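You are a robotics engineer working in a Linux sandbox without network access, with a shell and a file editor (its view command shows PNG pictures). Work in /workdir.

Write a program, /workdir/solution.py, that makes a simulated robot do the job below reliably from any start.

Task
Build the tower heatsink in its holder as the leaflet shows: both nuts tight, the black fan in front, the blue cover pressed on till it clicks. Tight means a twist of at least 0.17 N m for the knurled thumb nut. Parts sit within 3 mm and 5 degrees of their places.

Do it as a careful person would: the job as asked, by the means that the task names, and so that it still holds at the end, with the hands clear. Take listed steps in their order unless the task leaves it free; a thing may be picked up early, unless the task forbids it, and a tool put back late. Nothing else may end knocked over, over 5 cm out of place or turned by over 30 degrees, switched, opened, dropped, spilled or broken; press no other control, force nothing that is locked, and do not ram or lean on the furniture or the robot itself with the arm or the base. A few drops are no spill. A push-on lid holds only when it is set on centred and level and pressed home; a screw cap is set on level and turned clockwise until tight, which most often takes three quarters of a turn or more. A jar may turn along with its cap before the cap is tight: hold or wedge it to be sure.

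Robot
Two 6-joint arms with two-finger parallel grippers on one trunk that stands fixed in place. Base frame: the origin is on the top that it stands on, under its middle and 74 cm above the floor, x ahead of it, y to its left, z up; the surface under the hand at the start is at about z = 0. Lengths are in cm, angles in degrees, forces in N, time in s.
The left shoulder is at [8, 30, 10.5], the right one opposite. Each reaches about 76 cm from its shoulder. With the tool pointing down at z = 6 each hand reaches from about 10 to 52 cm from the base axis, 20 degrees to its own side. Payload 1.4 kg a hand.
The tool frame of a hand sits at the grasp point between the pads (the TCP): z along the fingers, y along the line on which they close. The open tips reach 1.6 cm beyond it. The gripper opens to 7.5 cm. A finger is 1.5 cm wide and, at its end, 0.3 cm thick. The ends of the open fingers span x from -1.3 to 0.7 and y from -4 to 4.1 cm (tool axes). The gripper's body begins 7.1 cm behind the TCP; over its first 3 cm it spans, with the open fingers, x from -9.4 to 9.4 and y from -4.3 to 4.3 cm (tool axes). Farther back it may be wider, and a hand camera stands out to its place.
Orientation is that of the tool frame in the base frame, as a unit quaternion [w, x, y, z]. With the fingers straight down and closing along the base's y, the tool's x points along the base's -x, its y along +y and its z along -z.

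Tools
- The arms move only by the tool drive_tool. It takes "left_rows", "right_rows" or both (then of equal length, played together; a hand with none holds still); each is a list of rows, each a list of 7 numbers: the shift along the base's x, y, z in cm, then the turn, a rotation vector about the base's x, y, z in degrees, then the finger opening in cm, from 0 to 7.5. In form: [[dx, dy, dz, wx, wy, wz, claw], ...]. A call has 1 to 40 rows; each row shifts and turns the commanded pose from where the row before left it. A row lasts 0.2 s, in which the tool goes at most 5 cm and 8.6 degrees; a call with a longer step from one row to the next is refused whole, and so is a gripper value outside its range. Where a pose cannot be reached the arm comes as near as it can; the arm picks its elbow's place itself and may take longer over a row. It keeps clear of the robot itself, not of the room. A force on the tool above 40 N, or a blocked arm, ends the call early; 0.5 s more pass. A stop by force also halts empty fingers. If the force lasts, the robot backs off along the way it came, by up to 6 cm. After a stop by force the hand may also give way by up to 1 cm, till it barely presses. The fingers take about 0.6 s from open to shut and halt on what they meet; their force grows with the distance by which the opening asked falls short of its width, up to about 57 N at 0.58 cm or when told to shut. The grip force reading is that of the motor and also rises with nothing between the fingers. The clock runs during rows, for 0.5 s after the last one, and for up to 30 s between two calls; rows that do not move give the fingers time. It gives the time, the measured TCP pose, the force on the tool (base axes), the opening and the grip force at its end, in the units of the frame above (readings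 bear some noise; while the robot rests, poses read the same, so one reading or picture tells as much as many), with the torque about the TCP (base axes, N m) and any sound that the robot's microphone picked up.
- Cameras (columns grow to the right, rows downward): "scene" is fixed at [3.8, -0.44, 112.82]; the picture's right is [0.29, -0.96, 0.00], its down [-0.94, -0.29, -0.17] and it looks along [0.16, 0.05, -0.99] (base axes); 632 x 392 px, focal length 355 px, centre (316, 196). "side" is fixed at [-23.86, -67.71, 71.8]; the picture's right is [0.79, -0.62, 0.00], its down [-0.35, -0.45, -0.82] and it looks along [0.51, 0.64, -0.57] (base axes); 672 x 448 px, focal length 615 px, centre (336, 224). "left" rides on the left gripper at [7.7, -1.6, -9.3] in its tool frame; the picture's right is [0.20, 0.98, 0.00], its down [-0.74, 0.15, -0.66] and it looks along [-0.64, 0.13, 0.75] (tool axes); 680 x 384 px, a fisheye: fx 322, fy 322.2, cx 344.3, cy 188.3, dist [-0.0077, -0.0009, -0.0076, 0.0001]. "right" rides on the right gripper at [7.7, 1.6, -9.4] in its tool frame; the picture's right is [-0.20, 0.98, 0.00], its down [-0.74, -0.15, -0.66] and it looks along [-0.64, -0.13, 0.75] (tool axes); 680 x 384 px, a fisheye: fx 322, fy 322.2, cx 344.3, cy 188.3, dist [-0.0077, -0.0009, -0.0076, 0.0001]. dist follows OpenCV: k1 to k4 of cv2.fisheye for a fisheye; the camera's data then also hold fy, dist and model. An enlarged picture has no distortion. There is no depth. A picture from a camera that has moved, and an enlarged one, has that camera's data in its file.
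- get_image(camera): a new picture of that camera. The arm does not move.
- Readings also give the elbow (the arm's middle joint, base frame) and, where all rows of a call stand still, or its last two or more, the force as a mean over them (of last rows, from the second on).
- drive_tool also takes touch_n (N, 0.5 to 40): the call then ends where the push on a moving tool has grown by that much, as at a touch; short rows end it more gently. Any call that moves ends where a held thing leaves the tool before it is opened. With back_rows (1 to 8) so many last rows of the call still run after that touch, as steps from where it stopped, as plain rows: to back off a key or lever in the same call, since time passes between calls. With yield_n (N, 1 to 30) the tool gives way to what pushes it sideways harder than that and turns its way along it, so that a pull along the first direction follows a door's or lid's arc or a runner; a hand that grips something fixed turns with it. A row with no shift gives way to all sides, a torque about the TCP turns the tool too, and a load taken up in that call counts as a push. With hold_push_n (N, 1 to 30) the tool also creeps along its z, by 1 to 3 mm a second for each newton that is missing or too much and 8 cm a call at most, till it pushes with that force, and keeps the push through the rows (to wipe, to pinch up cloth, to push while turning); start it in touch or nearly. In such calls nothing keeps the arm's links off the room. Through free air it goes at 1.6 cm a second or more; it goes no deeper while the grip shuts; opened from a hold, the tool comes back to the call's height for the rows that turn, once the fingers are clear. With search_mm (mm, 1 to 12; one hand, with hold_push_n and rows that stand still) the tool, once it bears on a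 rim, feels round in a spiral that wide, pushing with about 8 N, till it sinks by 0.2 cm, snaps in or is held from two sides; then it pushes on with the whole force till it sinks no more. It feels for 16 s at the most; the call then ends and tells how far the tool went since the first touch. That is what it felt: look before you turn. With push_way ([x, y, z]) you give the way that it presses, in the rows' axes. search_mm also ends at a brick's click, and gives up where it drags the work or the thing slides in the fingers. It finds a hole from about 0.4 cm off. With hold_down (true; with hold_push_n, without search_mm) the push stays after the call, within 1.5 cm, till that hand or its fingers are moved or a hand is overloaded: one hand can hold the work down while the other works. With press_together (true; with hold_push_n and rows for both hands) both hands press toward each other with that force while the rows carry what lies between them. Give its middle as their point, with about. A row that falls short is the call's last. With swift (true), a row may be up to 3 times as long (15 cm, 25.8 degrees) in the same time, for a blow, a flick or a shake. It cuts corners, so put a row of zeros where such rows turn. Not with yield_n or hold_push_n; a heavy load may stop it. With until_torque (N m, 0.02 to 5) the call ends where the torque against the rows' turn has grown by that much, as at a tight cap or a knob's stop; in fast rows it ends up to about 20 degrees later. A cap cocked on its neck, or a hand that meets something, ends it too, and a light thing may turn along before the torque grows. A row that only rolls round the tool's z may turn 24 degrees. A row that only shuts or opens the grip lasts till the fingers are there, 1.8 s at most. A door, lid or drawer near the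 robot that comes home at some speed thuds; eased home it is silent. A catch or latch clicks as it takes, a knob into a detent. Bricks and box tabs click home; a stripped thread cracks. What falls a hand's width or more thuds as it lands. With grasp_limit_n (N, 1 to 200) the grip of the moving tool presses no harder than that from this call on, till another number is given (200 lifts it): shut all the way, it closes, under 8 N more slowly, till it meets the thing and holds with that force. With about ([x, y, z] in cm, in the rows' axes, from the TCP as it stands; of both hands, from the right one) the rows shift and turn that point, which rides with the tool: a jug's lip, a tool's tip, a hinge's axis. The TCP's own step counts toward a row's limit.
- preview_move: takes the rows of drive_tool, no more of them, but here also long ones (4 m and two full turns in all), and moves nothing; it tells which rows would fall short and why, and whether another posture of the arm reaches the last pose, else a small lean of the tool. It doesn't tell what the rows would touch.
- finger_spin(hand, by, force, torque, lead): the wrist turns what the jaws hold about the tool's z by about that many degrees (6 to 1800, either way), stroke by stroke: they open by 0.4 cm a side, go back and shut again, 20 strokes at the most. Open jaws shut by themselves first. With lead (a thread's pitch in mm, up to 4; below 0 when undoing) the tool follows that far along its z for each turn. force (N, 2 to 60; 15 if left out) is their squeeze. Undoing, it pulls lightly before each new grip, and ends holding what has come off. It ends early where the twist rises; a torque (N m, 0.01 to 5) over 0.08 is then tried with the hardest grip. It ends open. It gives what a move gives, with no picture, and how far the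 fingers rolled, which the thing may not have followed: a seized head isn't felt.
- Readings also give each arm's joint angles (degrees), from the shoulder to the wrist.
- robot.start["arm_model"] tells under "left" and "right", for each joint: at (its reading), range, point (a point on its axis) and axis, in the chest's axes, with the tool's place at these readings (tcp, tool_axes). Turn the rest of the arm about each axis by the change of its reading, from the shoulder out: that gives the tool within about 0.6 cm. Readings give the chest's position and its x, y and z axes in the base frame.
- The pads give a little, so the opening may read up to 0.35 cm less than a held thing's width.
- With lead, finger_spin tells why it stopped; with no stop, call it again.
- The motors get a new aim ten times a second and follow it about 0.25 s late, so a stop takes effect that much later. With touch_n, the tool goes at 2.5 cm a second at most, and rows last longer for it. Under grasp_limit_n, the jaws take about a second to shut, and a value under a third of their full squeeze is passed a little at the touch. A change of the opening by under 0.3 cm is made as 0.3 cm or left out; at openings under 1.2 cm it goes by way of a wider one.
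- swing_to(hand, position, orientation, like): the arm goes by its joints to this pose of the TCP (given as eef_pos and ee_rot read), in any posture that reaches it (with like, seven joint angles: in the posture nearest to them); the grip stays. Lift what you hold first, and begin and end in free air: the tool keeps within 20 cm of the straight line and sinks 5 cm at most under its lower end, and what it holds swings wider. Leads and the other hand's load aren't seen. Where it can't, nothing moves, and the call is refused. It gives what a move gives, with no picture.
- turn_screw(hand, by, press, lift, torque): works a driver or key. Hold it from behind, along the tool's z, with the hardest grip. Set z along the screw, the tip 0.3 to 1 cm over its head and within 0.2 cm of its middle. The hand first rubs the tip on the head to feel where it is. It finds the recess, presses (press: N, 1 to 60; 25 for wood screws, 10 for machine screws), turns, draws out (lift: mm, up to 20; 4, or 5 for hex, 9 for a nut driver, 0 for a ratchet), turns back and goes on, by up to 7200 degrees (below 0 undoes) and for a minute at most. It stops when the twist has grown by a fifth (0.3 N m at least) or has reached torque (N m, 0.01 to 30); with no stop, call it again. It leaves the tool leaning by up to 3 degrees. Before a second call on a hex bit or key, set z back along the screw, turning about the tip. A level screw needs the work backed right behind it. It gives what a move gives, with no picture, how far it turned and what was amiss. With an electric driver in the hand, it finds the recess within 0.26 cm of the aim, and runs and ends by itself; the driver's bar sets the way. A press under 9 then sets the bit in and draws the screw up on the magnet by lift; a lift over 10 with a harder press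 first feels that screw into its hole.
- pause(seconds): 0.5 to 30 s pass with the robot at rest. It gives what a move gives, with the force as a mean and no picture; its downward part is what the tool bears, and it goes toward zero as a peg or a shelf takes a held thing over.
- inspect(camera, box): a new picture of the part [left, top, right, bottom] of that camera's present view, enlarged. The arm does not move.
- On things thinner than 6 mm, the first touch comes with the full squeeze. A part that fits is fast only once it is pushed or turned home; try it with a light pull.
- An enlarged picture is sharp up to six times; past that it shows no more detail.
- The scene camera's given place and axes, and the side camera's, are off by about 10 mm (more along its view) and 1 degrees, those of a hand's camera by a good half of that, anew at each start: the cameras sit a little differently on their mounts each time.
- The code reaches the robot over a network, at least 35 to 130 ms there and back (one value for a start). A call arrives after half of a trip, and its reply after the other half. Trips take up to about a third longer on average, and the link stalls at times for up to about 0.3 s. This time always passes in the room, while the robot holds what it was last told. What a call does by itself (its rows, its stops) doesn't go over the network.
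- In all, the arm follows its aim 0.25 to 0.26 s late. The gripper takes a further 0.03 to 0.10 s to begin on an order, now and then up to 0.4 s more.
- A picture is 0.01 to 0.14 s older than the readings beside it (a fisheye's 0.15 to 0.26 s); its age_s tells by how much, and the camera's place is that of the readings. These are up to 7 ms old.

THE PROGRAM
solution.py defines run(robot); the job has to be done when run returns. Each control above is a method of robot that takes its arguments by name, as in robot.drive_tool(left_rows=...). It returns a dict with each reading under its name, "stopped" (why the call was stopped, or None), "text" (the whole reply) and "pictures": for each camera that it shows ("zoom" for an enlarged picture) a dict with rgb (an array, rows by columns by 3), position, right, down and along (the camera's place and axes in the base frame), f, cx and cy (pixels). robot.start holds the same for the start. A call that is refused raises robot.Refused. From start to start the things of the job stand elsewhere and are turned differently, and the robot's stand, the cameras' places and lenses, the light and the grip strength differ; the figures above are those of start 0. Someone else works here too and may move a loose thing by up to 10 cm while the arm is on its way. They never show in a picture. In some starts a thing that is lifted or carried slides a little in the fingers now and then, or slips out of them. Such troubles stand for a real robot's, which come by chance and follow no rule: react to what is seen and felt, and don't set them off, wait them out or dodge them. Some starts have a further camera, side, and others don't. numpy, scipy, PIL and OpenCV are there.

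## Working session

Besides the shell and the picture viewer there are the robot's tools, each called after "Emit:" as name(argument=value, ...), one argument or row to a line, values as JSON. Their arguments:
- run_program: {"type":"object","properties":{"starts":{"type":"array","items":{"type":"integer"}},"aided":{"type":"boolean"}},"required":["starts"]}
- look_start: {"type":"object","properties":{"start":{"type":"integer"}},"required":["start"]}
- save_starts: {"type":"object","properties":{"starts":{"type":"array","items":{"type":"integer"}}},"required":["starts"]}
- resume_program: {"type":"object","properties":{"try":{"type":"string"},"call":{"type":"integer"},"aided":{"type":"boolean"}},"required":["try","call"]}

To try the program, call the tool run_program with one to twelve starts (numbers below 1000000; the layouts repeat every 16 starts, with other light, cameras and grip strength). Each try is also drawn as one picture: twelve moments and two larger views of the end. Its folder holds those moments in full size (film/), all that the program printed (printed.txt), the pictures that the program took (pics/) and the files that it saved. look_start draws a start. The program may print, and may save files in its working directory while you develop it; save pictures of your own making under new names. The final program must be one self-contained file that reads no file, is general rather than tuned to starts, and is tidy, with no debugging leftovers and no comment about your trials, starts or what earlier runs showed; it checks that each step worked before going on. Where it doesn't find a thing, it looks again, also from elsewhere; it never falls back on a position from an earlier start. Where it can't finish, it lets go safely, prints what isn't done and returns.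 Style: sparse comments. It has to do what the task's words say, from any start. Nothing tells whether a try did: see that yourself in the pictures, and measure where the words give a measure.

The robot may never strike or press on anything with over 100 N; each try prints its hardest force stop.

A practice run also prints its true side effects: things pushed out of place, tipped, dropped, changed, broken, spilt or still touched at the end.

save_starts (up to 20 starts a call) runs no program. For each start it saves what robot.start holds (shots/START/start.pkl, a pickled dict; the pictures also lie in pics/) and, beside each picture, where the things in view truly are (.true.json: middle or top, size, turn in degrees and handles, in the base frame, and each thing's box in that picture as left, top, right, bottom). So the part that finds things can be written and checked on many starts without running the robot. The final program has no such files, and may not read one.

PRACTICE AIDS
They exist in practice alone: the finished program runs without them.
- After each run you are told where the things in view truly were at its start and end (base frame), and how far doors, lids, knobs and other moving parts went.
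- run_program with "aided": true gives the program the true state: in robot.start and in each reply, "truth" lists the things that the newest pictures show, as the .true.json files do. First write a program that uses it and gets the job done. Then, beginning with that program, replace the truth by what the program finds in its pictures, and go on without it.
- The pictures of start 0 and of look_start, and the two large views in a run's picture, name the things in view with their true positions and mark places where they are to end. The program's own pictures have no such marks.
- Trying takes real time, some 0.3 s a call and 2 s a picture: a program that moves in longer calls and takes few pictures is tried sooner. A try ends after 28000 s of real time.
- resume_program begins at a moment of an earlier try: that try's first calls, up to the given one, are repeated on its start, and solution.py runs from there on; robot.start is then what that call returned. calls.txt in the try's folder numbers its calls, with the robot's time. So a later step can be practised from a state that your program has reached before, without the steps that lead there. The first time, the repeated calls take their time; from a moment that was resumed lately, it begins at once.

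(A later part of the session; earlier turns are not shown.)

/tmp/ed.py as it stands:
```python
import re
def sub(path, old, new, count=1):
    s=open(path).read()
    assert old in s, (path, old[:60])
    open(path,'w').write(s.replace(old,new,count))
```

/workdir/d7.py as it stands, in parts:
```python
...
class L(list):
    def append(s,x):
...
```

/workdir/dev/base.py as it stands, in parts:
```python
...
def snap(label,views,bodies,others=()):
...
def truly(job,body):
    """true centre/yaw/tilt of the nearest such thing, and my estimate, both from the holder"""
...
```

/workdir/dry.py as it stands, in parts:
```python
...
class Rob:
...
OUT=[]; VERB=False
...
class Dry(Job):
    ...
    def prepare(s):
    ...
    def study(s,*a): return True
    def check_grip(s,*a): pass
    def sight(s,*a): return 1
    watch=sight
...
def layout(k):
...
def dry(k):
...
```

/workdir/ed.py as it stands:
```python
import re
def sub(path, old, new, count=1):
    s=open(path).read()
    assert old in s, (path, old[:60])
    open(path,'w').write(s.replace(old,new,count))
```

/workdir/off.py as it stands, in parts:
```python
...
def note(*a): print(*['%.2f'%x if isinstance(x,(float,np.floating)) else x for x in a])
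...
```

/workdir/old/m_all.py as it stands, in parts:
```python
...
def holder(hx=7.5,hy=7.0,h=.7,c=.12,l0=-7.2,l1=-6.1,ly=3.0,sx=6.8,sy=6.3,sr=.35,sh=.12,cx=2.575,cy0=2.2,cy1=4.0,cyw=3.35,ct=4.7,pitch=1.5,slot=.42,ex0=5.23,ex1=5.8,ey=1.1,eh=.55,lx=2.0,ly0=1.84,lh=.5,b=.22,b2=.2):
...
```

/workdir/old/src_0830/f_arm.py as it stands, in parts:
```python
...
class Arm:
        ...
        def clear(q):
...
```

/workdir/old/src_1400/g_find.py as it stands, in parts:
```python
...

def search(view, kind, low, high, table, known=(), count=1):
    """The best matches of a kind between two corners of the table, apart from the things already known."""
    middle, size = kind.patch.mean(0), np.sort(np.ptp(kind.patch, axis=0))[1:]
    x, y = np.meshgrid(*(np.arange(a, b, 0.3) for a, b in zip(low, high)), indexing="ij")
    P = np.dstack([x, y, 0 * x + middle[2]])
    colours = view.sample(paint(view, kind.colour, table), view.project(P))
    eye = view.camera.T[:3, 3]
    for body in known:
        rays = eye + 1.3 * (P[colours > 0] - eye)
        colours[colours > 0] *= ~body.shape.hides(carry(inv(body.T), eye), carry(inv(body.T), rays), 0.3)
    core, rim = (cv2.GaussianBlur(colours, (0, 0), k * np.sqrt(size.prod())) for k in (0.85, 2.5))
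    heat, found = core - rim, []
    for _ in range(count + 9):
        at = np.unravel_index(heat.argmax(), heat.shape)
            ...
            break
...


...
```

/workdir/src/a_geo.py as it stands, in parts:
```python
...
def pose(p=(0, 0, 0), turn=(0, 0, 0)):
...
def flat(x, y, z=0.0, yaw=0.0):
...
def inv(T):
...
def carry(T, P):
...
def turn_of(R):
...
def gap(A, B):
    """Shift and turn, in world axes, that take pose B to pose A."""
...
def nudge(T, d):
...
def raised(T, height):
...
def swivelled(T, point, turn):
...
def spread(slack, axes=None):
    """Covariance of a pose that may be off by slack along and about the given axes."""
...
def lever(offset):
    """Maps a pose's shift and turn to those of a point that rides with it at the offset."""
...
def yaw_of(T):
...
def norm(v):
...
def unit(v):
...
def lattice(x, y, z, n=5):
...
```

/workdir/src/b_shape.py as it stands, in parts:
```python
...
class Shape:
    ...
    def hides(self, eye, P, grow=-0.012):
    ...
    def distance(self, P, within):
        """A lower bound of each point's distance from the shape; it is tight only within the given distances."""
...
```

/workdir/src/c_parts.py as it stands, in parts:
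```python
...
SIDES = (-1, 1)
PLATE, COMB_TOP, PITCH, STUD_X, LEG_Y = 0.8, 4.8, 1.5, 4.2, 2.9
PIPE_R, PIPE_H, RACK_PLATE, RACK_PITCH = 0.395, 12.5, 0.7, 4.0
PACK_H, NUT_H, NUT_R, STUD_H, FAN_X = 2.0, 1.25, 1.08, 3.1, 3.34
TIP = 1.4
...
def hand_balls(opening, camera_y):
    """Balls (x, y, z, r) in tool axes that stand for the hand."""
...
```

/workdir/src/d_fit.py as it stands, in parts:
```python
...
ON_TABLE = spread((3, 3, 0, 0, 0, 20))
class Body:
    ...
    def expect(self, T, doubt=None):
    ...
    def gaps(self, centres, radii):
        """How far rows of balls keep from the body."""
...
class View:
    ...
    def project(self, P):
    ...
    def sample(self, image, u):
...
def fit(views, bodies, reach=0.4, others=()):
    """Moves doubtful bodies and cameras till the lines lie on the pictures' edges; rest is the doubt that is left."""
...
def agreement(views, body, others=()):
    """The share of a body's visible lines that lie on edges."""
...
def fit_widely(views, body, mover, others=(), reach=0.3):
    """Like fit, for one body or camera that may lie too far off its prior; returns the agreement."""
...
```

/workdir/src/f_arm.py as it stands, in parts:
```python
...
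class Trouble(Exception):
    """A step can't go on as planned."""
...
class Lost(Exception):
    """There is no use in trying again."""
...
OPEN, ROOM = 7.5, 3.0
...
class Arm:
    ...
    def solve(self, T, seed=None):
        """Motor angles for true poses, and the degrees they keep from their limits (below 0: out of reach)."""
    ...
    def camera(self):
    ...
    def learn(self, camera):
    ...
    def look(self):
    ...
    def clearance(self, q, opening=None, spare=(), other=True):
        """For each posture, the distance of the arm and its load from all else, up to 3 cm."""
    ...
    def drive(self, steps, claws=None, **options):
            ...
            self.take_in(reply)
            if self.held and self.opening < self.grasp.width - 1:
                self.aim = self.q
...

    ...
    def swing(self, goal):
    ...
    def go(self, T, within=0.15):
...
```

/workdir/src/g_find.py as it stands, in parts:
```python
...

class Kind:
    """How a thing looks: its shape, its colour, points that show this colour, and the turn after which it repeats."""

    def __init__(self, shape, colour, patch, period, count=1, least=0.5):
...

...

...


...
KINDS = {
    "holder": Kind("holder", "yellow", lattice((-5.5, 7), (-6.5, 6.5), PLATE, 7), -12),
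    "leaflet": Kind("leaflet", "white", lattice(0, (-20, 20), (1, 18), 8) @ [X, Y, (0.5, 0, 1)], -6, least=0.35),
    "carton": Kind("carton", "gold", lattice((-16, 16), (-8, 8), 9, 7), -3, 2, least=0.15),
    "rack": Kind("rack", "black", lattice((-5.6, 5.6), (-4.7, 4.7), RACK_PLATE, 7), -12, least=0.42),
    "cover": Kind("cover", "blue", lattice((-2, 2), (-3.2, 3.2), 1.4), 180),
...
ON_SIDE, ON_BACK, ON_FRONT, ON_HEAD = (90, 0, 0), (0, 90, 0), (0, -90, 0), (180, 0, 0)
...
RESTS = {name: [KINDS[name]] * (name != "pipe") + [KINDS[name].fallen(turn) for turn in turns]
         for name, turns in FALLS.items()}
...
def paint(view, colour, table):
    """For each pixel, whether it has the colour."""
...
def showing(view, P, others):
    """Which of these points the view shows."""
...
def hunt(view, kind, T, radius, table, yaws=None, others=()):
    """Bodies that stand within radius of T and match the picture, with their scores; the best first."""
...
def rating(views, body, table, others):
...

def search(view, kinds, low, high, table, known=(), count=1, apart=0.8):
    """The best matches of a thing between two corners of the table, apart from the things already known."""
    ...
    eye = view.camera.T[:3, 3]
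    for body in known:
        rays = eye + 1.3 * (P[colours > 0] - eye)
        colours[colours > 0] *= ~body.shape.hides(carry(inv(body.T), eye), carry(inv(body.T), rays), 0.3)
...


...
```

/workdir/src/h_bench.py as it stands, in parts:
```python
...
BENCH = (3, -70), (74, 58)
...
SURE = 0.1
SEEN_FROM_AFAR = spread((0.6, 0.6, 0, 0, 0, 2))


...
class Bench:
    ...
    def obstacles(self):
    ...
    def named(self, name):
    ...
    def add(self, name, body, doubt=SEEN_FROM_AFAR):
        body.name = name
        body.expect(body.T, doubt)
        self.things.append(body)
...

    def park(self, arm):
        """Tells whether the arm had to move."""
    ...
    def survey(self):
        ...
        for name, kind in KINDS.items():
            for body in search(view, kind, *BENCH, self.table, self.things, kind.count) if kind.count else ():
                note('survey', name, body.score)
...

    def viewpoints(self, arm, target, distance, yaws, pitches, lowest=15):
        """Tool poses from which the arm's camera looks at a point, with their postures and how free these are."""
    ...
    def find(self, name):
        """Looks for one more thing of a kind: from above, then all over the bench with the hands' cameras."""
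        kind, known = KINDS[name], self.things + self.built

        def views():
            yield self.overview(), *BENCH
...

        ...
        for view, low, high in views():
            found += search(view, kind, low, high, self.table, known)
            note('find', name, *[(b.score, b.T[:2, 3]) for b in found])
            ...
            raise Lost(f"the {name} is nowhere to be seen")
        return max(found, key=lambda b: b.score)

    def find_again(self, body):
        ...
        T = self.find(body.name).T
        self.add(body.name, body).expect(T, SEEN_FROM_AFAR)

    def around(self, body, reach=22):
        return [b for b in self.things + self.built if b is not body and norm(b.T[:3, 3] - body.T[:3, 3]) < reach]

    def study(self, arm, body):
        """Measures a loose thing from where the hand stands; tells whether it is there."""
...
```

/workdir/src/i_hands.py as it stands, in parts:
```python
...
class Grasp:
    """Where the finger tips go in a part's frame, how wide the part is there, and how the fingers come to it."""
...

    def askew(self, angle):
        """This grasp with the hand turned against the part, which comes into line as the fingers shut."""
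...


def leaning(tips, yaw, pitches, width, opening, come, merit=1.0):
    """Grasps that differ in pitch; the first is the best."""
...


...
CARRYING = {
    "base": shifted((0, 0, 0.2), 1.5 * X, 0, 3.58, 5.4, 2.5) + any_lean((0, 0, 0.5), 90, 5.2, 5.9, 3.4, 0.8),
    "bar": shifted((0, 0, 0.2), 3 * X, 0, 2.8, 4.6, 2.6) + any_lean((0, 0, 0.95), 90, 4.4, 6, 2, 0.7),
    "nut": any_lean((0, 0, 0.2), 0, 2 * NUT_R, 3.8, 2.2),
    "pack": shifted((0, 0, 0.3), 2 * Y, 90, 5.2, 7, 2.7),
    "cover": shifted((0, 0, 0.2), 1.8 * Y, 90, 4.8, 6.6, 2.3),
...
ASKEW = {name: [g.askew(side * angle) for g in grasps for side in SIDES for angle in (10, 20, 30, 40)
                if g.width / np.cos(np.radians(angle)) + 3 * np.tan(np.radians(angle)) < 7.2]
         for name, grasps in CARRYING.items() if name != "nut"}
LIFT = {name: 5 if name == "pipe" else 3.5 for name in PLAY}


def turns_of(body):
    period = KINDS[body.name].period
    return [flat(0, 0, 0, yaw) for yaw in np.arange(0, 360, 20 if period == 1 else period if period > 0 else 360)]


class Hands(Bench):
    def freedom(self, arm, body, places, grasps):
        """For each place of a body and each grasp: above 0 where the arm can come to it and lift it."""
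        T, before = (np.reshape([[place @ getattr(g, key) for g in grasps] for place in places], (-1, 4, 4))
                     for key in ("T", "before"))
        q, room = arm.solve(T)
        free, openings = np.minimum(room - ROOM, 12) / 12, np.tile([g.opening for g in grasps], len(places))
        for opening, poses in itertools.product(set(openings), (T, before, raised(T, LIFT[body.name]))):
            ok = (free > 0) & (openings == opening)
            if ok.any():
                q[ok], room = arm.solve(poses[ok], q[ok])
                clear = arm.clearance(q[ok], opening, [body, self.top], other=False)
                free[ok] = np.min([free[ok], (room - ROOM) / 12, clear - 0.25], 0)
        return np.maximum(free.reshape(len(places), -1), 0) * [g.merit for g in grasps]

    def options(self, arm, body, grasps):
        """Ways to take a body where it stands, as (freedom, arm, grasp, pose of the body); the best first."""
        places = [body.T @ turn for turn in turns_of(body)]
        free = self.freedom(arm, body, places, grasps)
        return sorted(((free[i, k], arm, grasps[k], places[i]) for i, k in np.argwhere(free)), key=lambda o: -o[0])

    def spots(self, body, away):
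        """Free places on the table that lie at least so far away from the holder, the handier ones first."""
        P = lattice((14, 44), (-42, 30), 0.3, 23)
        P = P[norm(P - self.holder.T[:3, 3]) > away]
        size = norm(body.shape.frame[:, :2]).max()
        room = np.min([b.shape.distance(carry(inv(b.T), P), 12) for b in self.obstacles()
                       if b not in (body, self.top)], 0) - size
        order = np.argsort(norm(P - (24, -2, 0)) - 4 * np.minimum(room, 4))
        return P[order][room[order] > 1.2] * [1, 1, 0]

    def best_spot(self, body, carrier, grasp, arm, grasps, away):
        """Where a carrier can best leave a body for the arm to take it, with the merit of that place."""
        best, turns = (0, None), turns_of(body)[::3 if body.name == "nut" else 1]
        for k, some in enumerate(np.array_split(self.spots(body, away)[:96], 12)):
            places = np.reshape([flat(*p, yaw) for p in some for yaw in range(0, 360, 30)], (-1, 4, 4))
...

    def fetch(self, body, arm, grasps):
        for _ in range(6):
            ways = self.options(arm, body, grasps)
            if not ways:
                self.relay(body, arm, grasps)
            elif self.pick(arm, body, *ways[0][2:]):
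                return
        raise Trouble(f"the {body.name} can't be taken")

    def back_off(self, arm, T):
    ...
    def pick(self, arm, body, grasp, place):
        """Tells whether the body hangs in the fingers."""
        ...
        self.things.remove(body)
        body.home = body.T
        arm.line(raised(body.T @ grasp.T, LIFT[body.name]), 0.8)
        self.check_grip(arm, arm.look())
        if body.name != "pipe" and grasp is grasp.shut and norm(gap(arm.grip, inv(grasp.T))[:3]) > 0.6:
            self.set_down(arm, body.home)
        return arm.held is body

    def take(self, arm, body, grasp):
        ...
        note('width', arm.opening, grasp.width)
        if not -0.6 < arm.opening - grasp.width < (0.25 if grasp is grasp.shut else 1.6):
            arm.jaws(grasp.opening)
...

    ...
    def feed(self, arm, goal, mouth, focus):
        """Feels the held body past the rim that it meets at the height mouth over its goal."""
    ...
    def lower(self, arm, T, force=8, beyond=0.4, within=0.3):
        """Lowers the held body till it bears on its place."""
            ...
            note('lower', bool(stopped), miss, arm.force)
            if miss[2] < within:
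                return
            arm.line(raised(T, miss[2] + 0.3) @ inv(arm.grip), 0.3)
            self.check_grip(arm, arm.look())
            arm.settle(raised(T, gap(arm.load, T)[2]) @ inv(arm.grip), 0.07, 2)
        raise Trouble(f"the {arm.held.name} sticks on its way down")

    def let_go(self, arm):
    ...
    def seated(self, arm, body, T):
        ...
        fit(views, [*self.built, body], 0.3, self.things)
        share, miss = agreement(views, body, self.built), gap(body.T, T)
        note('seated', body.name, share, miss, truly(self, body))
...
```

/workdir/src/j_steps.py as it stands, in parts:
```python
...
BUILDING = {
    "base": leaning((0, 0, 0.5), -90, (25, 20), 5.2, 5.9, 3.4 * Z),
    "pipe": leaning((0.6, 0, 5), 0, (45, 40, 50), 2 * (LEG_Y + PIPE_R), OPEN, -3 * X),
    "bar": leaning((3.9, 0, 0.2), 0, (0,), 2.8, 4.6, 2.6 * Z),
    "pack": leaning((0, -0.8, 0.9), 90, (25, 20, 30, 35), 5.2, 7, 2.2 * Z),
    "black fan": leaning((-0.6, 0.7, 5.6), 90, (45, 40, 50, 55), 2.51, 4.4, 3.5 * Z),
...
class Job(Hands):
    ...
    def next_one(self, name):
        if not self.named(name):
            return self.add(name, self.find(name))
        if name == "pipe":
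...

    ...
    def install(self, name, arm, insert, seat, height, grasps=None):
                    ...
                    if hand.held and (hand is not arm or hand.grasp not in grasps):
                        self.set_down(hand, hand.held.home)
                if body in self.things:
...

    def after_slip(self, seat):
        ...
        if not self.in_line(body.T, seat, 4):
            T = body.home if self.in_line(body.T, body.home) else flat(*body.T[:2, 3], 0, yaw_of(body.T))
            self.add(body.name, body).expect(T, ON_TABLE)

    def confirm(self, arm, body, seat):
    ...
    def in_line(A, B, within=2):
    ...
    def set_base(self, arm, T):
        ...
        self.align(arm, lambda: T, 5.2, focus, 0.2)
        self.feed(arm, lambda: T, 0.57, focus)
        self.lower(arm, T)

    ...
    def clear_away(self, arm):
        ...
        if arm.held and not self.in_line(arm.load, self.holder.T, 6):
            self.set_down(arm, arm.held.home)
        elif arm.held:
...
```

```bash
cd /workdir; cat > /tmp/e3.py <<'EOF'
exec(open('/workdir/ed.py').read())
sub('src/g_find.py','known=(), count=1, apart=0.8):','known=(), count=1):')
sub('src/g_find.py','''    for body in known:
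        rays''','''    # A part that fell may lie on a thing of another colour.
    rivals = [b for b in known if kind not in sum(RESTS.values(), []) or kinds == [KINDS.get(0)]]
    for body in known:
        rays''') if 0 else None
s=open('src/g_find.py').read()
a=s.index('def search(')
s=s[:a]+'''def search(view, kinds, low, high, table, known=(), count=1, beneath=()):
    """The best matches of a thing between two corners of the table; of the known things it may lie on those beneath."""
    kind, rivals = kinds[0], [b for b in known if b not in beneath]
    middle, size = carry(kind.rest, kind.patch.mean(0)), np.sort(np.ptp(kind.patch, axis=0))[1:]
    x, y = np.meshgrid(*(np.arange(a, b, 0.3) for a, b in zip(low, high)), indexing="ij")
    P = np.dstack([x, y, 0 * x + middle[2]])
    colours = view.sample(paint(view, kind.colour, table), view.project(P))
    eye = view.camera.T[:3, 3]
    for body in rivals:
        rays = eye + 1.3 * (P[colours > 0] - eye)
        colours[colours > 0] *= ~body.shape.hides(carry(inv(body.T), eye), carry(inv(body.T), rays), 0.3)
    core, rim = (cv2.GaussianBlur(colours, (0, 0), k * np.sqrt(size.prod())) for k in (0.85, 2.5))
    heat, found, radius = core - rim, [], 0.35 * size.max() + 1.2
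    for _ in range(count + 9):
        at = np.unravel_index(heat.argmax(), heat.shape)
        if heat[at] < (0.1 if kind.count else 0.04) or sum(b.score > kind.least + 0.15 for b in found) >= count:
            break
        heat[np.hypot(x - x[at], y - y[at]) < radius] = 0
        T = flat(x[at] - middle[0] * (kind.period < 0), y[at])
        T[2, 3] = PLATE * any(b.gaps(carry(T, [[0.4 * Z]]), np.zeros(1)) < 0 for b in beneath)
        found += [b for k in kinds for b in hunt(view, k, T @ k.rest, radius, table, others=known)[:1]
                  if not known or showing(view, carry(b.T, k.patch), known).mean() > 0.45]
        found.sort(key=lambda b: -b.score)
        found = [b for k, b in enumerate(found) if not any(overlap(b, c) for c in [*found[:k], *rivals])]
    return [b for b in found[:count] if b.score > kind.least]


def overlap(a, b):
    return any((p.shape.distance(carry(inv(p.T) @ q.T, 0.8 * q.shape.skin + [0, 0, 0.05]), 1) < 0).any()
               for p, q in ((a, b), (b, a)))
'''
open('src/g_find.py','w').write(s)

p='src/h_bench.py'
sub(p,'search(view, kind, *BENCH, self.table, self.things, kind.count)','search(view, [kind], *BENCH, self.table, self.things, kind.count)')
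sub(p,'''        body.name = name
''','''        body.name, body.kind = name, getattr(body, "kind", KINDS[name])
''')
sub(p,'''SEEN_FROM_AFAR = spread((0.6, 0.6, 0, 0, 0, 2))
''','''SEEN_FROM_AFAR, LEANING = spread((0.6, 0.6, 0, 0, 0, 2)), spread((0.5, 0.5, 0.7, 7, 7, 4))
''')
sub(p,'''        kind, known = KINDS[name], self.things + self.built
''','''        kind, known = KINDS[name], self.things + self.built
        beneath = [b for b in known if KINDS[b.name].colour not in AKIN.get(kind.colour, [kind.colour])]
''')
sub(p,'search(view, kind, low, high, self.table, known)','search(view, RESTS[name], low, high, self.table, known, 1, beneath)')
sub('src/g_find.py','''

class Kind:''','''GOLDEN, PLAIN = ("yellow", "gold", "copper"), ("black", "grey", "white")


class Kind:''')
sub(p,'''not in AKIN.get(kind.colour, [kind.colour])]''','''not in ALIKE[kind.colour]]''')
sub('src/g_find.py','''GOLDEN, PLAIN = ("yellow", "gold", "copper"), ("black", "grey", "white")
''','''ALIKE = dict(blue=["blue"], black=["black"], grey=["grey", "white"], white=["grey", "white"], copper=["copper", "gold"],
             gold=["copper", "gold", "yellow"])
''')
s=open(p).read()
a=s.index('        return max(found, key=lambda b: b.score)')
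s=s[:a]+'''        body = self.add(name, max(found, key=lambda b: b.score))
        self.examine(body)
        return body

    def find_again(self, body):
        self.things.remove(body)
        found = self.find(body.name)
        self.things[self.things.index(found)] = body
        vars(body).update(vars(found))

    def around(self, body, reach=22):
        return [b for b in self.things + self.built if b is not body and norm(b.T[:3, 3] - body.T[:3, 3]) < reach]

    def examine(self, body):
        """Looks closely, from two sides, at how a part lies that may have fallen over or may lean on something."""
        middle, others, views, found = body.middle(), self.around(body), [], []
        arm, T, q = max(((a, *self.viewpoints(a, middle, 22, range(-90, 91, 15), range(-30, 31, 10)))
                         for a in self.arms), key=lambda v: len(v[1]))
        if not len(q):
            return
        eyes = (T @ arm.mount)[:, :3, 3]
        first = eyes[:, 2].argmax()
        self.park(arm.other)
        for k in (first, abs(norm(eyes - eyes[first]) - 16).argmin()):
            arm.swing(q[k])
            views += arm.look()
        views[0].camera.doubt = None
        floor = carry(body.T, body.shape.corners)[:, 2].min()
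        for kind in RESTS[body.name]:
            T = flat(*middle[:2], floor if floor < 1 else 0) @ kind.rest
            for best in hunt(views[0], kind, T, 1.5 + 0.2 * norm(body.shape.high - body.shape.low), self.table, None, others)[:2]:
                for yaw in range(0, kind.period, 90) or (0,):
                    guess = copy.copy(best)
                    guess.expect(swivelled(best.T, best.middle(), yaw * Z), kind.doubt)
                    found += [self.try_out(views, guess, others)]
        for guess in sorted(found, key=lambda b: -b.score)[:3]:
            guess = copy.copy(guess)
            A = lever(guess.T[:3, 3] - guess.middle())
            guess.expect(guess.T, A @ LEANING @ A.T)
            found += [self.try_out(views, guess, others, widely=True)]
        best = max(found, key=lambda b: b.score, default=None)
        note('examine', body.name, *['%d:%.2f' % (RESTS[body.name].index(b.kind), b.score) for b in sorted(found, key=lambda b: -b.score)[:8]])
        if best and best.score > 0.35:
            body.kind = best.kind
            body.expect(best.T, SEEN_FROM_AFAR)
        snap('examine', views, [body], others)

    def try_out(self, views, guess, others, widely=False):
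        for view in views:
            view.camera.T = view.camera.prior
        if widely:
            fit_widely(views, guess, guess, others, 0.5)
        else:
            fit(views, [guess], 0.5, others)
        guess.score = rating(views, guess, self.table, others) - 0.04 * widely
        return guess

    def study(self, arm, body):
        """Measures a loose thing from where the hand stands; tells whether it is there."""
        views, kind, others = arm.look(), body.kind, self.around(body)
        turns = len(kind.yaws) > 1
        found = hunt(views[0], kind, body.T, 1.6, self.table, (-8, 0, 8) if turns else None, others)[:1]
        score = found[0].score if found else 0
        if kind.count and score < 0.7:
            found = [b for b in hunt(views[0], kind, body.T, 11, self.table, None, others)
                     if b.score > max(score + 0.05, 0.5) and not any(overlap(b, c) for c in others)] or found
        note('study', body.name, score, *[x for b in found for x in (b.score, gap(b.T, body.T))])
        coloured = found and found[0].score > 0.42
        if coloured and norm(gap(found[0].T, body.T) * [1, 1, 1, 0, 0, 0.2]) > 2:
            body.expect(found[0].T, kind.doubt)
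        elif not turns:
            body.expect(body.T, kind.doubt / 25)
        if coloured:
            body.T = found[0].T
        fit(views, [body], 0.3, others)
        # In glare the colour may be missing, but then the lines have to agree all the better.
        if not coloured and agreement(views, body, others) < 0.6:
            body.T = body.prior
            snap('lost', views, [body], others)
            return False
        snap('study', views, [body], others)
        arm.learn(views[0].camera)
        seen = arm.T @ arm.mount @ inv(views[0].camera.T) @ body.T
        body.expect(nudge(body.prior, gap(seen, body.prior) * [1, 1, 0, 0, 0, 1]), SEEN_FROM_AFAR)
        return True
'''
open(p,'w').write(s)
sub('src/j_steps.py','''            return self.add(name, self.find(name))''','''            return self.find(name)''')
sub('src/j_steps.py','''                self.add(name, self.find(name))''','''                self.find(name)''')

# ---- hands
p='src/i_hands.py'
s=open(p).read()
a=s.index('    def askew('); b=s.index('def leaning(')
s=s[:a]+'''    def moved(self, T):
        other = copy.copy(self)
        other.T, other.before = T @ self.T, T @ self.before
        return other

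    def askew(self, angle):
        """This grasp with the hand turned against the part, which comes into line as the fingers shut."""
        other = self.moved(swivelled(np.eye(4), self.T[:3, 3], angle * Z))
        other.opening, other.merit = min(self.opening + 0.05 * abs(angle), OPEN), self.merit * (0.7 - 0.01 * abs(angle))
        return other


'''+s[b:]
s=s.replace('''LIFT = {''','''

def when_lying(turn, tips, yaw, width, opening, pitches=range(-40, 51, 5)):
    """Grasps from above for a part that lies turned; the tips' place is given in the part's frame."""
    grasps = [Grasp((0, 0, 0), yaw + back, pitch, width, opening, Z).moved(pose(tips, np.negative(turn)))
              for back in (0, 180) for pitch in pitches]
    for grasp in grasps:
        grasp.before, grasp.shut = grasp.T @ pose(-2.5 * Z), grasp
    return grasps


def from_below(grasp, slant):
    """A grasp for a fan on its rails: one finger slides under its edge at a slant, the other one comes down on it."""
    under = grasp.T[:3, 3] + TIP * grasp.T[:3, 2] + grasp.opening / 2 * X
    other = grasp.moved(pose((1.3 - under[0]) * X) @ swivelled(np.eye(4), under, slant * np.cross(grasp.T[:3, 2], X)))
    other.before, other.merit = pose(-3 * grasp.T[:3, 2]) @ other.T, 1.2 - 0.01 * slant
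    return other


FAN_ENDS = [g for turn, z in (((0, 0, 0), 6.7), (ON_HEAD, 1.3))
            for g in when_lying(turn, (-0.55, 0, z), 90, 2.51, 4.4, range(-30, 31, 15))]
RIGHTING = {
    "base": when_lying(ON_SIDE, (0.75, 0.3, 0.55), 0, 1.1, 2.6, (-15, 0, 15)),
    "pipe": when_lying(ON_BACK, (PIPE_R, 0, 4), 0, 2 * (LEG_Y + PIPE_R), OPEN),
    "bar": when_lying(ON_SIDE, (0, -0.2, 0.9), 0, 1.8, 3.4) + when_lying(ON_HEAD, (3.3, 0, 1.2), 0, 2.8, 4.6),
    "nut": when_lying(ON_SIDE, (0, -0.3, 0.62), 0, NUT_H, 2.8, (0,)) + when_lying(ON_HEAD, (0, 0, 1.05), 0, 2 * NUT_R, 3.8),
    "pack": when_lying(ON_SIDE, (0, 2.2, 1), 90, 5.2, 7) + when_lying(ON_BACK, (-1, 0, 1), 90, PACK_H, 3.6),
    "cover": when_lying(ON_SIDE, (0, 1.8, 0.7), 90, 4.8, 6.6) + when_lying(ON_BACK, (-0.8, 0, 0.7), 90, 1.4, 3)
    + when_lying(ON_HEAD, (0, 2.4, 1.15), 90, 4.8, 6.6),
}
RIGHTING["black fan"] = RIGHTING["white fan"] = [
    *(g for side in SIDES for g in when_lying(ON_FRONT, (0.9, side * 4.19, 5.5), 0, 0.58, 2)),
    *FAN_ENDS, *(from_below(g, slant) for g in FAN_ENDS for slant in (20, 30))]
LIFT = {''')
a=s.index('def turns_of('); b=s.index('    def fetch(')
s=s[:a]+'''def turns_of(body):
    period = KINDS[body.name].period
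    return [flat(0, 0, 0, yaw) for yaw in np.arange(0, 360, 18 if period == 1 else period or 360)]


def headroom(T, opening):
    """How high the lowest point of a hand is at each of these poses."""
    balls = hand_balls(round(opening, 1), 0)
    return (carry(T, balls[:, :3])[..., 2] - balls[:, 3]).min(-1)


def releases(body, rest, grasp):
    """Poses in which a part can be let go so that it comes to this rest, each with its pose after that."""
    found = []
    for T in rest.rest @ turns_of(body):
        lean, corners = unit((T @ grasp.T)[:3, 2] * [1, 1, 0]), carry(T, body.shape.corners)
        balance = np.degrees(np.arctan2((corners @ lean).max(), corners[:, 2].max() / 2))
        for angle in np.arange(0, max(balance - 20, 1), 5):
            tilted = pose(turn=angle * np.cross(Z, lean)) @ T
            part, hand = carry(tilted, body.shape.corners)[:, 2].min(), headroom(tilted @ grasp.T, grasp.opening) + 0.05
            if hand - 0.01 * angle > part - 0.03 * angle:
                found.append((angle, raised(tilted, -min(part, hand - 0.01 * angle)), T))
    found.sort(key=lambda f: f[0])
    return [f[1:] for f in found if f[0] in (found[0][0], 15 * (found[0][0] > 0) + found[0][0])][:2]


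class Hands(Bench):
    def freedom(self, arm, body, places, grasps):
        """For each place of a body and each grasp: above 0 where the arm can come to it and lift it."""
        T, before = (np.reshape([[place @ getattr(g, key) for g in grasps] for place in places], (-1, 4, 4))
                     for key in ("T", "before"))
        q, free = np.zeros((len(T), 6)), np.zeros(len(T))
        openings = np.tile([g.opening for g in grasps], len(places))
        for opening in set(openings):
            ok = openings == opening
            free[ok] = headroom(T[ok], opening) > -0.1
            for poses in (T, before, raised(T, LIFT[body.name])):
                ok &= free > 0
                if ok.any():
                    q[ok], room = arm.solve(poses[ok], None if poses is T else q[ok])
                    free[ok] = np.minimum(free[ok], (room - ROOM) / 12)
                ok &= free > 0
                if ok.any():
                    free[ok] = np.minimum(free[ok], arm.clearance(q[ok], opening, [body, self.top], other=False) - 0.25)
        return np.maximum(free.reshape(len(places), -1), 0) * [g.merit for g in grasps]

    def options(self, arm, body, grasps):
        """Ways to take a body where it stands, as (freedom, arm, grasp, pose of the body); the best first."""
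        places = [body.T @ turn for turn in turns_of(body)]
        free = self.freedom(arm, body, places, grasps)
        return sorted(((free[i, k], arm, grasps[k], places[i]) for i, k in np.argwhere(free)), key=lambda o: -o[0])

    def spots(self, body, rest, away):
        """Free places on the table that lie at least so far away from the holder, the handier ones first."""
        P = lattice((14, 44), (-42, 30), 0.3, 23)
        P = P[(norm(P - self.holder.T[:3, 3]) > away) & (norm((P - body.middle())[:, :2]) > 2.5)]
        size = norm(carry(rest, body.shape.frame)[:, :2]).max()
        room = np.min([b.shape.distance(carry(inv(b.T), P), 12) for b in self.obstacles()
                       if b not in (body, self.top)], 0) - size
        order = np.argsort(norm(P - (24, -2, 0)) - 4 * np.minimum(room, 4))
        return P[order][room[order] > 1.2] * [1, 1, 0]

    def best_spot(self, body, carrier, grasp, release, rest, arm, grasps, away):
        """Where a carrier can best leave a body for the arm to take it, with the merit of that place."""
        best, turns = (0, None), turns_of(body)[::3 if body.name == "nut" else 1]
        for k, some in enumerate(np.array_split(self.spots(body, rest, away)[:96], 12)):
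            places = np.reshape([flat(*p, yaw) for p in some for yaw in range(0, 360, 30)], (-1, 4, 4))
            free = self.freedom(carrier, body, places @ release, [grasp])[:, 0] / grasp.merit
            places, free = places[free > 0], free[free > 0]
            if len(places):
                then = np.max([self.freedom(arm, body, places @ rest @ turn, grasps).max(1) for turn in turns], 0)
                merit = np.minimum(then, free + 0.2) + free / (20 + k)
                best = max(best, (merit.max(), places[merit.argmax()]), key=lambda b: b[0])
            if best[0] > 0.6:
                break
        return best

    def relay(self, body, arm, grasps, away=0):
        """Moves a body to where the arm can take it with one of the grasps, or at least to a handier place or rest."""
        rests, upright = RESTS[body.name], body.kind is KINDS[body.name]
        choice = CARRYING.get(body.name, grasps) if upright else RIGHTING[body.name]
        ways = [o for a in self.arms for o in self.options(a, body, choice)]
        if upright and max([o[0] for o in ways], default=0) < 0.3:
            ways += [o for a in self.arms for o in self.options(a, body, ASKEW.get(body.name, choice))]
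        ways.sort(key=lambda o: -o[0])
        for k, rest in enumerate(rests[:1 if upright else rests.index(body.kind) + 1]):
            onward = [g for g in RIGHTING[body.name] if any(releases(body, r, g.shut) for r in rests[:k])]
            tried, plans = set(), []
            for free, carrier, grasp, place in ways:
                sort = carrier, grasp.yaw, grasp.pitch // 20
                for release, T in releases(body, rest, grasp.shut) if len(tried) < 5 and sort not in tried else ():
                    tried.add(sort)
                    taker = (carrier, onward) if onward else (arm, grasps)
                    merit, spot = self.best_spot(body, carrier, grasp.shut, release, T, *taker, away)
                    plans += [(merit * free, carrier, grasp, place, spot @ release, spot @ T)] if merit else []
                if plans and max(p[0] for p in plans) > 0.4 * free:
                    break
            if plans:
                merit, carrier, grasp, place, release, T = max(plans, key=lambda p: p[0])
                note('relay', body.name, carrier.side, merit, k, release[:3, 3], turn_of(release), grasp is grasp.shut, grasp.yaw, grasp.pitch)
                if self.pick(carrier, body, grasp, place):
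                    body.kind, body.home = rest, (release, T)
                    self.set_down(carrier, release, T)
                    if not upright:
                        self.examine(body)
                return
        raise Trouble(f"no hand can take the {body.name}")

    def set_down(self, arm, release, T):
        """Lets the held body go at one pose, from which it comes to rest at the other."""
        level = np.allclose(release, T, atol=0.01)
        arm.go(raised(release, 2.5) @ inv(arm.grip), 0.3)
        self.lower(arm, release, beyond=1.0 * level, within=0.8)
        body = self.let_go(arm)
        self.add(body.name, body).expect(nudge(T, gap(body.T, release) * [1, 1, 0, 0, 0, 1]), SEEN_FROM_AFAR)
        if level:
            self.study(arm, body)

'''+s[b:]
open(p,'w').write(s)
sub(p,'''        for _ in range(6):
            ways = self.options(arm, body, grasps)
            if not ways:
                self.relay(body, arm, grasps)
            elif self.pick(arm, body, *ways[0][2:]):
                return
        raise Trouble(f"the {body.name} can't be taken")
''','''        misses = 0
        for _ in range(12):
            ways = self.options(arm, body, grasps) if body.kind is KINDS[body.name] or body.name == "pipe" else []
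            if not ways or misses >= 2 and body.name != "pipe":
                self.relay(body, arm, grasps)
                misses = 0
            elif self.pick(arm, body, *ways[0][2:]):
                return
            else:
                misses += 1
        raise Lost(f"the {body.name} can't be taken")
''')
sub(p,'''        body.home = body.T
''','''        body.home = body.T, body.T
''')
sub(p,'''        if body.name != "pipe" and grasp is grasp.shut and norm(gap(arm.grip, inv(grasp.T))[:3]) > 0.6:
            self.set_down(arm, body.home)''','''        if body.kind is RESTS[body.name][0] and grasp is grasp.shut and norm(gap(arm.grip, inv(grasp.T))[:3]) > 0.6:
            self.set_down(arm, *body.home)''')
sub(p,'''        if not -0.6 < arm.opening - grasp.width < (0.25 if grasp is grasp.shut else 1.6):''','''        if not max(grasp.width - 0.6, 0.2) < arm.opening < grasp.width + (0.25 if grasp is grasp.shut else 1.6):''')
sub('src/f_arm.py','''            if self.held and self.opening < self.grasp.width - 1:''','''            if self.held and self.opening < max(self.grasp.width - 1, 0.12):''')
s=open(p).read()
a=s.index('        share, miss = agreement(views, body, self.built), gap(body.T, T)')
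s=s[:a]+'''        near, close = agreement(views, body, self.built), body.T
        views[0].camera.doubt = None
        body.expect(raised(T, 0.4), spread((0.35, 0.35, 0.7, 5, 5, 4)))
        body.score = fit_widely(views, body, body, self.built)
        if body.score < near + 0.06:
            body.score, body.T = near, close
        miss = gap(body.T, T)
        note('seated', body.name, near, body.score, miss, truly(self, body))
        snap('seated', views, [*self.built, body])
        least = 0.45 if body.name == "pipe" else 0.33
        return body.score > least and norm(miss[:2]) < 0.36 and abs(miss[2]) < 0.27 and norm(miss[3:]) < 5
'''
open(p,'w').write(s)
sub(p,'''        raise Trouble(f"the {arm.held.name} sticks on its way down")''','''            if k >= 2 and miss[2] < 1:
                return
        raise Trouble(f"the {arm.held.name} sticks on its way down")''') if 0 else None
sub(p,'''            if miss[2] < within:
                return
''','''            if miss[2] < within + 0.2 * k:
                return
''')
p='src/j_steps.py'
sub(p,'self.set_down(hand, hand.held.home)','self.set_down(hand, *hand.held.home)')
sub(p,'self.set_down(arm, arm.held.home)','self.set_down(arm, *arm.held.home)')
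sub(p,'''            T = body.home if self.in_line(body.T, body.home) else flat(*body.T[:2, 3], 0, yaw_of(body.T))
            self.add(body.name, body).expect(T, ON_TABLE)
''','''            self.add(body.name, body)
            if body.name == "pipe" and self.in_line(body.T, body.home[1]):
                body.expect(body.home[1], SEEN_FROM_AFAR)
            else:
                self.find_again(body)
''')
sub(p,'''self.feed(arm, lambda: T, 0.57, focus)''','''self.feed(arm, lambda: T, 0.42, focus)''')
sub(p,'''(45, 40, 50), 2 * (LEG_Y + PIPE_R), OPEN, -3 * X),''','''(45, 40, 50), 2 * (LEG_Y + PIPE_R), OPEN, -3 * X)
    + [Grasp((PIPE_R - 0.54 * np.cos(np.radians(pitch)), 0, 6), 0, pitch, 2 * (LEG_Y + PIPE_R), OPEN, -3 * X, 0.3)
       for pitch in (50, 55, 60)],''')
EOF
python3 /tmp/e3.py; ./build.sh dev/t.py; cat > d9.py <<'EOF'
exec(open('/workdir/off.py').read())
class B: pass
for name in RESTS:
    b=B(); b.name=name; b.shape=KINDS[name].shape
    for i,r in enumerate(RESTS[name]):
        out={}
        for g in RIGHTING[name]+(BUILDING[name] if name=='pipe' else []):
            if any(headroom(r.rest@t@g.T,g.opening)>-.1 for t in turns_of(b)[:1]):
                for j,r2 in enumerate(RESTS[name][:i+1]):
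                    rel=releases(b,r2,g.shut)
                    if rel: out.setdefault(j,[]).append('%d/%d'%(g.pitch,round(norm(gap(*rel[0])[3:]))))
        if i or name=='pipe': print(name,i,{j:(len(v),' '.join(sorted(set(v))[:9])) for j,v in out.items()})
EOF
time python3 d9.py
```

```text
base 1 {0: (6, '-15/20 0/20 15/20'), 1: (6, '-15/0 0/0 15/0')}
base 2 {0: (6, '-15/20 0/20 15/20'), 1: (6, '-15/0 0/0 15/0'), 2: (6, '-15/0 0/0 15/0')}
pipe 0 {0: (39, '-10/0 -15/0 -20/0 -25/0 -30/0 -35/0 -40/0 -5/0 0/0')}
bar 1 {0: (38, '-10/20 -15/20 -20/20 -25/20 -30/20 -35/15 -40/15 -5/25 0/25'), 1: (38, '-10/0 -15/0 -20/0 -25/0 -30/0 -35/0 -40/0 -5/0 0/0')}
bar 2 {0: (5, '-40/60 35/60 40/60 45/55 50/50'), 1: (24, '-15/25 -20/20 -25/20 -25/35 -30/15 -30/35 -35/15 -35/30 -40/15'), 2: (38, '-10/0 -15/0 -20/0 -25/0 -30/0 -35/0 -40/0 -5/0 0/0')}
nut 1 {0: (2, '0/35'), 1: (2, '0/0')}
nut 2 {1: (16, '-25/15 -30/10 -35/5 -40/0 30/20 35/10 40/5 45/0'), 2: (36, '-10/0 -15/0 -20/0 -25/0 -30/0 -35/0 -40/0 -5/0 0/0')}
pack 1 {0: (43, '-10/25 -10/35 -15/20 -15/40 -20/15 -20/45 -25/10 -25/45 -30/10'), 1: (46, '-10/0 -15/0 -20/0 -25/0 -30/0 -35/0 -40/0 -5/0 0/0')}
pack 2 {0: (38, '-10/15 -15/15 -20/15 -25/15 -30/15 -35/15 -40/15 -5/15 0/20'), 1: (28, '-15/10 -20/10 -25/5 -30/0 -35/0 -40/0 15/10 20/10 25/5'), 2: (38, '-10/0 -15/0 -20/0 -25/0 -30/0 -35/0 -40/0 -5/0 0/0')}
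cover 1 {1: (56, '-10/0 -15/0 -20/0 -25/0 -30/0 -30/5 -35/0 -40/0 -5/0'), 0: (40, '-10/25 -10/40 -15/20 -15/40 -20/15 -20/45 -25/15 -25/50 -30/10')}
cover 2 {0: (38, '-10/20 -15/20 -20/20 -25/20 -30/20 -35/15 -40/15 -5/20 0/20'), 1: (24, '-20/10 -25/5 -30/5 -35/0 -40/0 20/10 25/5 30/5 35/0'), 2: (38, '-10/0 -15/0 -20/0 -25/0 -30/0 -35/0 -40/0 -5/0 0/0')}
cover 3 {1: (14, '-25/0 -30/0 -35/0 -40/0 20/0 25/0 30/0 35/0 40/0'), 2: (12, '-25/20 -30/20 -35/20 -40/15 25/20 30/20 35/20 40/15 45/15'), 3: (38, '-10/0 -15/0 -20/0 -25/0 -30/0 -35/0 -40/0 -5/0 0/0')}
black fan 1 {1: (76, '-10/0 -15/0 -20/0 -25/0 -30/0 -35/0 -40/0 -5/0 0/0'), 0: (20, '-25/0 -30/0 -35/0 -40/0 25/0 30/0 35/0 40/0 45/0')}
black fan 2 {0: (20, '-15/0 -30/0 0/0 15/0 30/0'), 1: (40, '-15/15 -30/15 0/15 15/15 30/15'), 2: (40, '-15/10 -30/10 0/10 15/10 30/10')}
black fan 3 {1: (40, '-15/15 -30/15 -35/0 -40/0 0/15 15/15 30/15 40/0 45/0'), 3: (40, '-15/0 -30/0 -35/0 -40/0 0/0 15/0 30/0 40/0 45/0'), 2: (30, '-15/10 -30/10 0/10 15/10 30/10')}
white fan 1 {1: (76, '-10/0 -15/0 -20/0 -25/0 -30/0 -35/0 -40/0 -5/0 0/0'), 0: (20, '-25/0 -30/0 -35/0 -40/0 25/0 30/0 35/0 40/0 45/0')}
white fan 2 {0: (20, '-15/0 -30/0 0/0 15/0 30/0'), 1: (40, '-15/15 -30/15 0/15 15/15 30/15'), 2: (40, '-15/10 -30/10 0/10 15/10 30/10')}
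white fan 3 {1: (40, '-15/15 -30/15 -35/0 -40/0 0/15 15/15 30/15 40/0 45/0'), 3: (40, '-15/0 -30/0 -35/0 -40/0 0/0 15/0 30/0 40/0 45/0'), 2: (30, '-15/10 -30/10 0/10 15/10 30/10')}
real	0m4.095s
user	0m3.087s
sys	0m0.112s
```

```bash
cd /workdir; sed -n '80,100p' dry.py; cat dd.sh; python3 - <<'EOF'
exec(open('/workdir/ed.py').read())
sub('dry.py','''    def check_grip(s,*a): pass''','''    def check_grip(s,*a): pass
    def examine(s,*a): pass''')
EOF
cat > d10.py <<'EOF'
exec(open('/workdir/dry.py').read())
import sys,traceback
def fall(k,name,i):
    OUT.clear(); j=Dry(Rob()); rng=j.rng=np.random.default_rng(k); j.H,j.parts,j.leaf=layout(k%16); j.prepare(); t=time.time()
    b=j.named(name)[0]; kind=RESTS[name][i]; p0=b.T[:2,3].copy()
    for _ in range(500):
        p=p0+(j.H-p0)*rng.random()+rng.normal(size=2)*5
        b.expect(flat(*p,0,rng.uniform(0,360))@kind.rest); b.kind=kind
        if min(c.gaps(carry(b.T,b.shape.skin)[None],np.zeros(len(b.shape.skin))).min() for c in j.obstacles() if c not in(b,j.top))>1: break
    arm=j.left if name in('base','pipe') else j.right; j.doing=name
    gs=BUILDING.get(name) or leaning((0,0,.38),0,(0,),2*NUT_R,3.4,2.2*Z)
    at='%s %d at %s'%(name,i,p)
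    try: j.fetch(b,arm,gs); res='ok'
    except (Trouble,Lost) as e: res='FAIL %s'%e
    print(k,at,res,'cpu %.0f'%(time.time()-t),[' '.join(o.split()[2:5]) if o.startswith('relay') else o for o in OUT if not o.startswith('rrt')],flush=True)
if __name__=='__main__':
  for name,i,ks in eval(sys.argv[1]):
    for k in ks: fall(k,name,i)
EOF
(python3 d10.py "[('pipe',0,range(8)),('base',1,range(2)),('base',2,range(2)),('bar',1,range(2)),('bar',2,range(3)),('nut',1,range(2)),('nut',2,range(2))]" > /tmp/a.txt 2>&1 &  python3 d10.py "[('white fan',1,range(6)),('white fan',2,range(8)),('white fan',3,range(2)),('cover',3,range(3)),('pack',2,range(2))]" > /tmp/b.txt 2>&1; wait); cat /tmp/a.txt /tmp/b.txt | cut -c1-260
```

```text
    OUT.clear(); j=Dry(Rob()); j.rng=np.random.default_rng(k); j.H,j.parts,j.leaf=layout(k) if k<100 else scramble(k,j.rng); t=time.time()
    print('==',k,end=' '); j.build(); return j,time.time()-t
if __name__=='__main__':
    pat=os.environ.get('PAT','TROUBLE|GAVE|TIGHT|LIMIT|ROW')
    for k in eval(sys.argv[1]):
        j,t=dry(k); import re
        print('   cpu %.0f rows %d relays %s spans %s'%(t,j.rows,[o.split()[1] for o in OUT if o.startswith('relay')],[int(max(np.ptp(eval('[%s]'%','.join(x.split()))) for x in re.findall(r'\[(.*?)\]',o))) for o in OUT if o.startswith('spans')]))
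        print('     rrt',[o[4:] for o in OUT if o.startswith('rrt') and o!='rrt 0 2.20'])
        for o in list(dict.fromkeys(o for o in OUT if re.match(pat,o)))[:8]: print('    ',o[:170])
        sys.stdout.flush()
#!/bin/sh
# dd.sh A B : two dry runs in parallel
cd /workdir; export OMP_NUM_THREADS=1 OPENBLAS_NUM_THREADS=1
python3 dry.py "$1" > /tmp/a.txt 2>&1 & python3 dry.py "$2" > /tmp/b.txt 2>&1; wait; cat /tmp/a.txt /tmp/b.txt | sed 's/Not done.*//; s/The heatsink is built./ok/' | awk '/^==/{printf "\n%s",$0;next} /^   cpu/{printf "%s",$0;next} {printf "\n%s",$0}'
Traceback (most recent call last):
  File "/workdir/d10.py", line 1, in <module>
    exec(open('/workdir/dry.py').read())
    ~~~~^^^^^^^^^^^^^^^^^^^^^^^^^^^^^^^^
  File "<string>", line 86, in <module>
  File "<string>", line 81, in dry
  File "numpy/random/_generator.pyx", line 5082, in numpy.random._generator.default_rng
  File "numpy/random/_pcg64.pyx", line 123, in numpy.random._pcg64.PCG64.__init__
  File "numpy/random/bit_generator.pyx", line 535, in numpy.random.bit_generator.BitGenerator.__init__
  File "numpy/random/bit_generator.pyx", line 315, in numpy.random.bit_generator.SeedSequence.__init__
  File "numpy/random/bit_generator.pyx", line 389, in numpy.random.bit_generator.SeedSequence.get_assembled_entropy
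  File "numpy/random/bit_generator.pyx", line 148, in numpy.random.bit_generator._coerce_to_uint32_array
  File "numpy/random/bit_generator.pyx", line 138, in numpy.random.bit_generator._coerce_to_uint32_array
ValueError: unrecognized seed string
Traceback (most recent call last):
  File "/workdir/d10.py", line 1, in <module>
    exec(open('/workdir/dry.py').read())
    ~~~~^^^^^^^^^^^^^^^^^^^^^^^^^^^^^^^^
  File "<string>", line 86, in <module>
  File "<string>", line 81, in dry
  File "numpy/random/_generator.pyx", line 5082, in numpy.random._generator.default_rng
  File "numpy/random/_pcg64.pyx", line 123, in numpy.random._pcg64.PCG64.__init__
  File "numpy/random/bit_generator.pyx", line 535, in numpy.random.bit_generator.BitGenerator.__init__
  File "numpy/random/bit_generator.pyx", line 315, in numpy.random.bit_generator.SeedSequence.__init__
  File "numpy/random/bit_generator.pyx", line 389, in numpy.random.bit_generator.SeedSequence.get_assembled_entropy
  File "numpy/random/bit_generator.pyx", line 148, in numpy.random.bit_generator._coerce_to_uint32_array
  File "numpy/random/bit_generator.pyx", line 138, in numpy.random.bit_generator._coerce_to_uint32_array
ValueError: unrecognized seed string
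```

```bash
cd /workdir; export OMP_NUM_THREADS=1 OPENBLAS_NUM_THREADS=1; sed -i "1s/.*/exec(open('\/workdir\/dry.py').read().split('if __name__')[0])/" d10.py
(python3 d10.py "[('pipe',0,range(8)),('base',1,range(2)),('base',2,range(2)),('bar',1,range(2)),('bar',2,range(3)),('nut',1,range(2)),('nut',2,range(2))]" > /tmp/a.txt 2>&1 &  python3 d10.py "[('white fan',1,range(6)),('white fan',2,range(8)),('white fan',3,range(2)),('cover',3,range(3)),('pack',2,range(2))]" > /tmp/b.txt 2>&1; wait); cat /tmp/a.txt /tmp/b.txt | cut -c1-260
```

```text
0 pipe 0 at [27.27  6.32] ok cpu 1 []
1 pipe 0 at [30.36  4.01] ok cpu 1 []
Traceback (most recent call last):
  File "/workdir/d10.py", line 18, in <module>
    for k in ks: fall(k,name,i)
                 ~~~~^^^^^^^^^^
  File "/workdir/d10.py", line 13, in fall
    try: j.fetch(b,arm,gs); res='ok'
         ~~~~~~~^^^^^^^^^^
  File "/workdir/src/i_hands.py", line 220, in fetch
    self.relay(body, arm, grasps)
    ~~~~~~~~~~^^^^^^^^^^^^^^^^^^^
  File "/workdir/src/i_hands.py", line 190, in relay
    merit, spot = self.best_spot(body, carrier, grasp.shut, release, T, *taker, away)
                  ~~~~~~~~~~~~~~^^^^^^^^^^^^^^^^^^^^^^^^^^^^^^^^^^^^^^^^^^^^^^^^^^^^^
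  File "/workdir/src/i_hands.py", line 164, in best_spot
    free = self.freedom(carrier, body, places @ release, [grasp])[:, 0] / grasp.merit
           ~~~~~~~~~~~~^^^^^^^^^^^^^^^^^^^^^^^^^^^^^^^^^^^^^^^^^^
  File "/workdir/src/i_hands.py", line 141, in freedom
    return np.maximum(free.reshape(len(places), -1), 0) * [g.merit for g in grasps]
                      ~~~~~~~~~~~~^^^^^^^^^^^^^^^^^
ValueError: cannot reshape array of size 0 into shape (0,newaxis)
0 white fan 1 at [ 40.15 -28.9 ] ok cpu 3 ['fan right 0.26', "TIGHT white fan f2/travel/swing -0.34 [('carton', -0.34, -304)]"]
1 white fan 1 at [ 48.87 -40.13] ok cpu 10 ['fan right 0.70', 'fan right 0.87']
2 white fan 1 at [ 38.78 -38.15] ok cpu 6 ['fan right 1.04', 'fan right 0.66']
3 white fan 1 at [ 49.57 -35.59] ok cpu 9 ['fan right 0.63', 'fan left 0.62']
4 white fan 1 at [ 34.21 -33.9 ] ok cpu 11 ['fan right 1.05', 'fan left 0.93']
5 white fan 1 at [ 44.39 -26.93] ok cpu 6 ['fan right 0.75']
0 white fan 2 at [ 40.15 -28.9 ] FAIL no hand can take the white fan cpu 0 []
1 white fan 2 at [ 48.87 -40.13] FAIL no hand can take the white fan cpu 0 []
2 white fan 2 at [ 38.78 -38.15] FAIL no hand can take the white fan cpu 0 []
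3 white fan 2 at [ 49.57 -35.59] FAIL no hand can take the white fan cpu 0 []
4 white fan 2 at [ 34.21 -33.9 ] ok cpu 3 ['fan right 1.05']
5 white fan 2 at [ 44.39 -26.93] ok cpu 14 ['fan left 0.08', 'fan right 1.05']
6 white fan 2 at [ 62.34 -37.27] ok cpu 11 ['fan right 0.14', 'fan right 0.36']
7 white fan 2 at [ 43.11 -36.12] FAIL no hand can take the white fan cpu 0 []
0 white fan 3 at [ 44.95 -36.32] ok cpu 7 ['fan right 0.56', 'fan right 1.05']
1 white fan 3 at [ 48.87 -40.13] ok cpu 13 ['fan right 0.83', 'fan left 0.97']
0 cover 3 at [40.24 10.1 ] ok cpu 12 ['left 1.04 1', 'left 1.05 0']
1 cover 3 at [40.77  2.53] ok cpu 4 ['left 1.05 1', 'left 1.05 0']
2 cover 3 at [30.19 10.94] ok cpu 9 ['left 0.88 1', "TIGHT cover f2/line/lower -0.04 [('nut', -0.04, -8), ('wall', -0.37, -304)]", "TIGHT cover f2/line/let_go -0.01 [('nut', -0.01, -8), ('wall', -0.27, -138)]", 'left 1.05 0']
0 pack 2 at [ 32.22 -33.51] ok cpu 4 ['right 0.67 0']
1 pack 2 at [ 22.29 -39.78] ok cpu 3 ['right 1.02 0']
```

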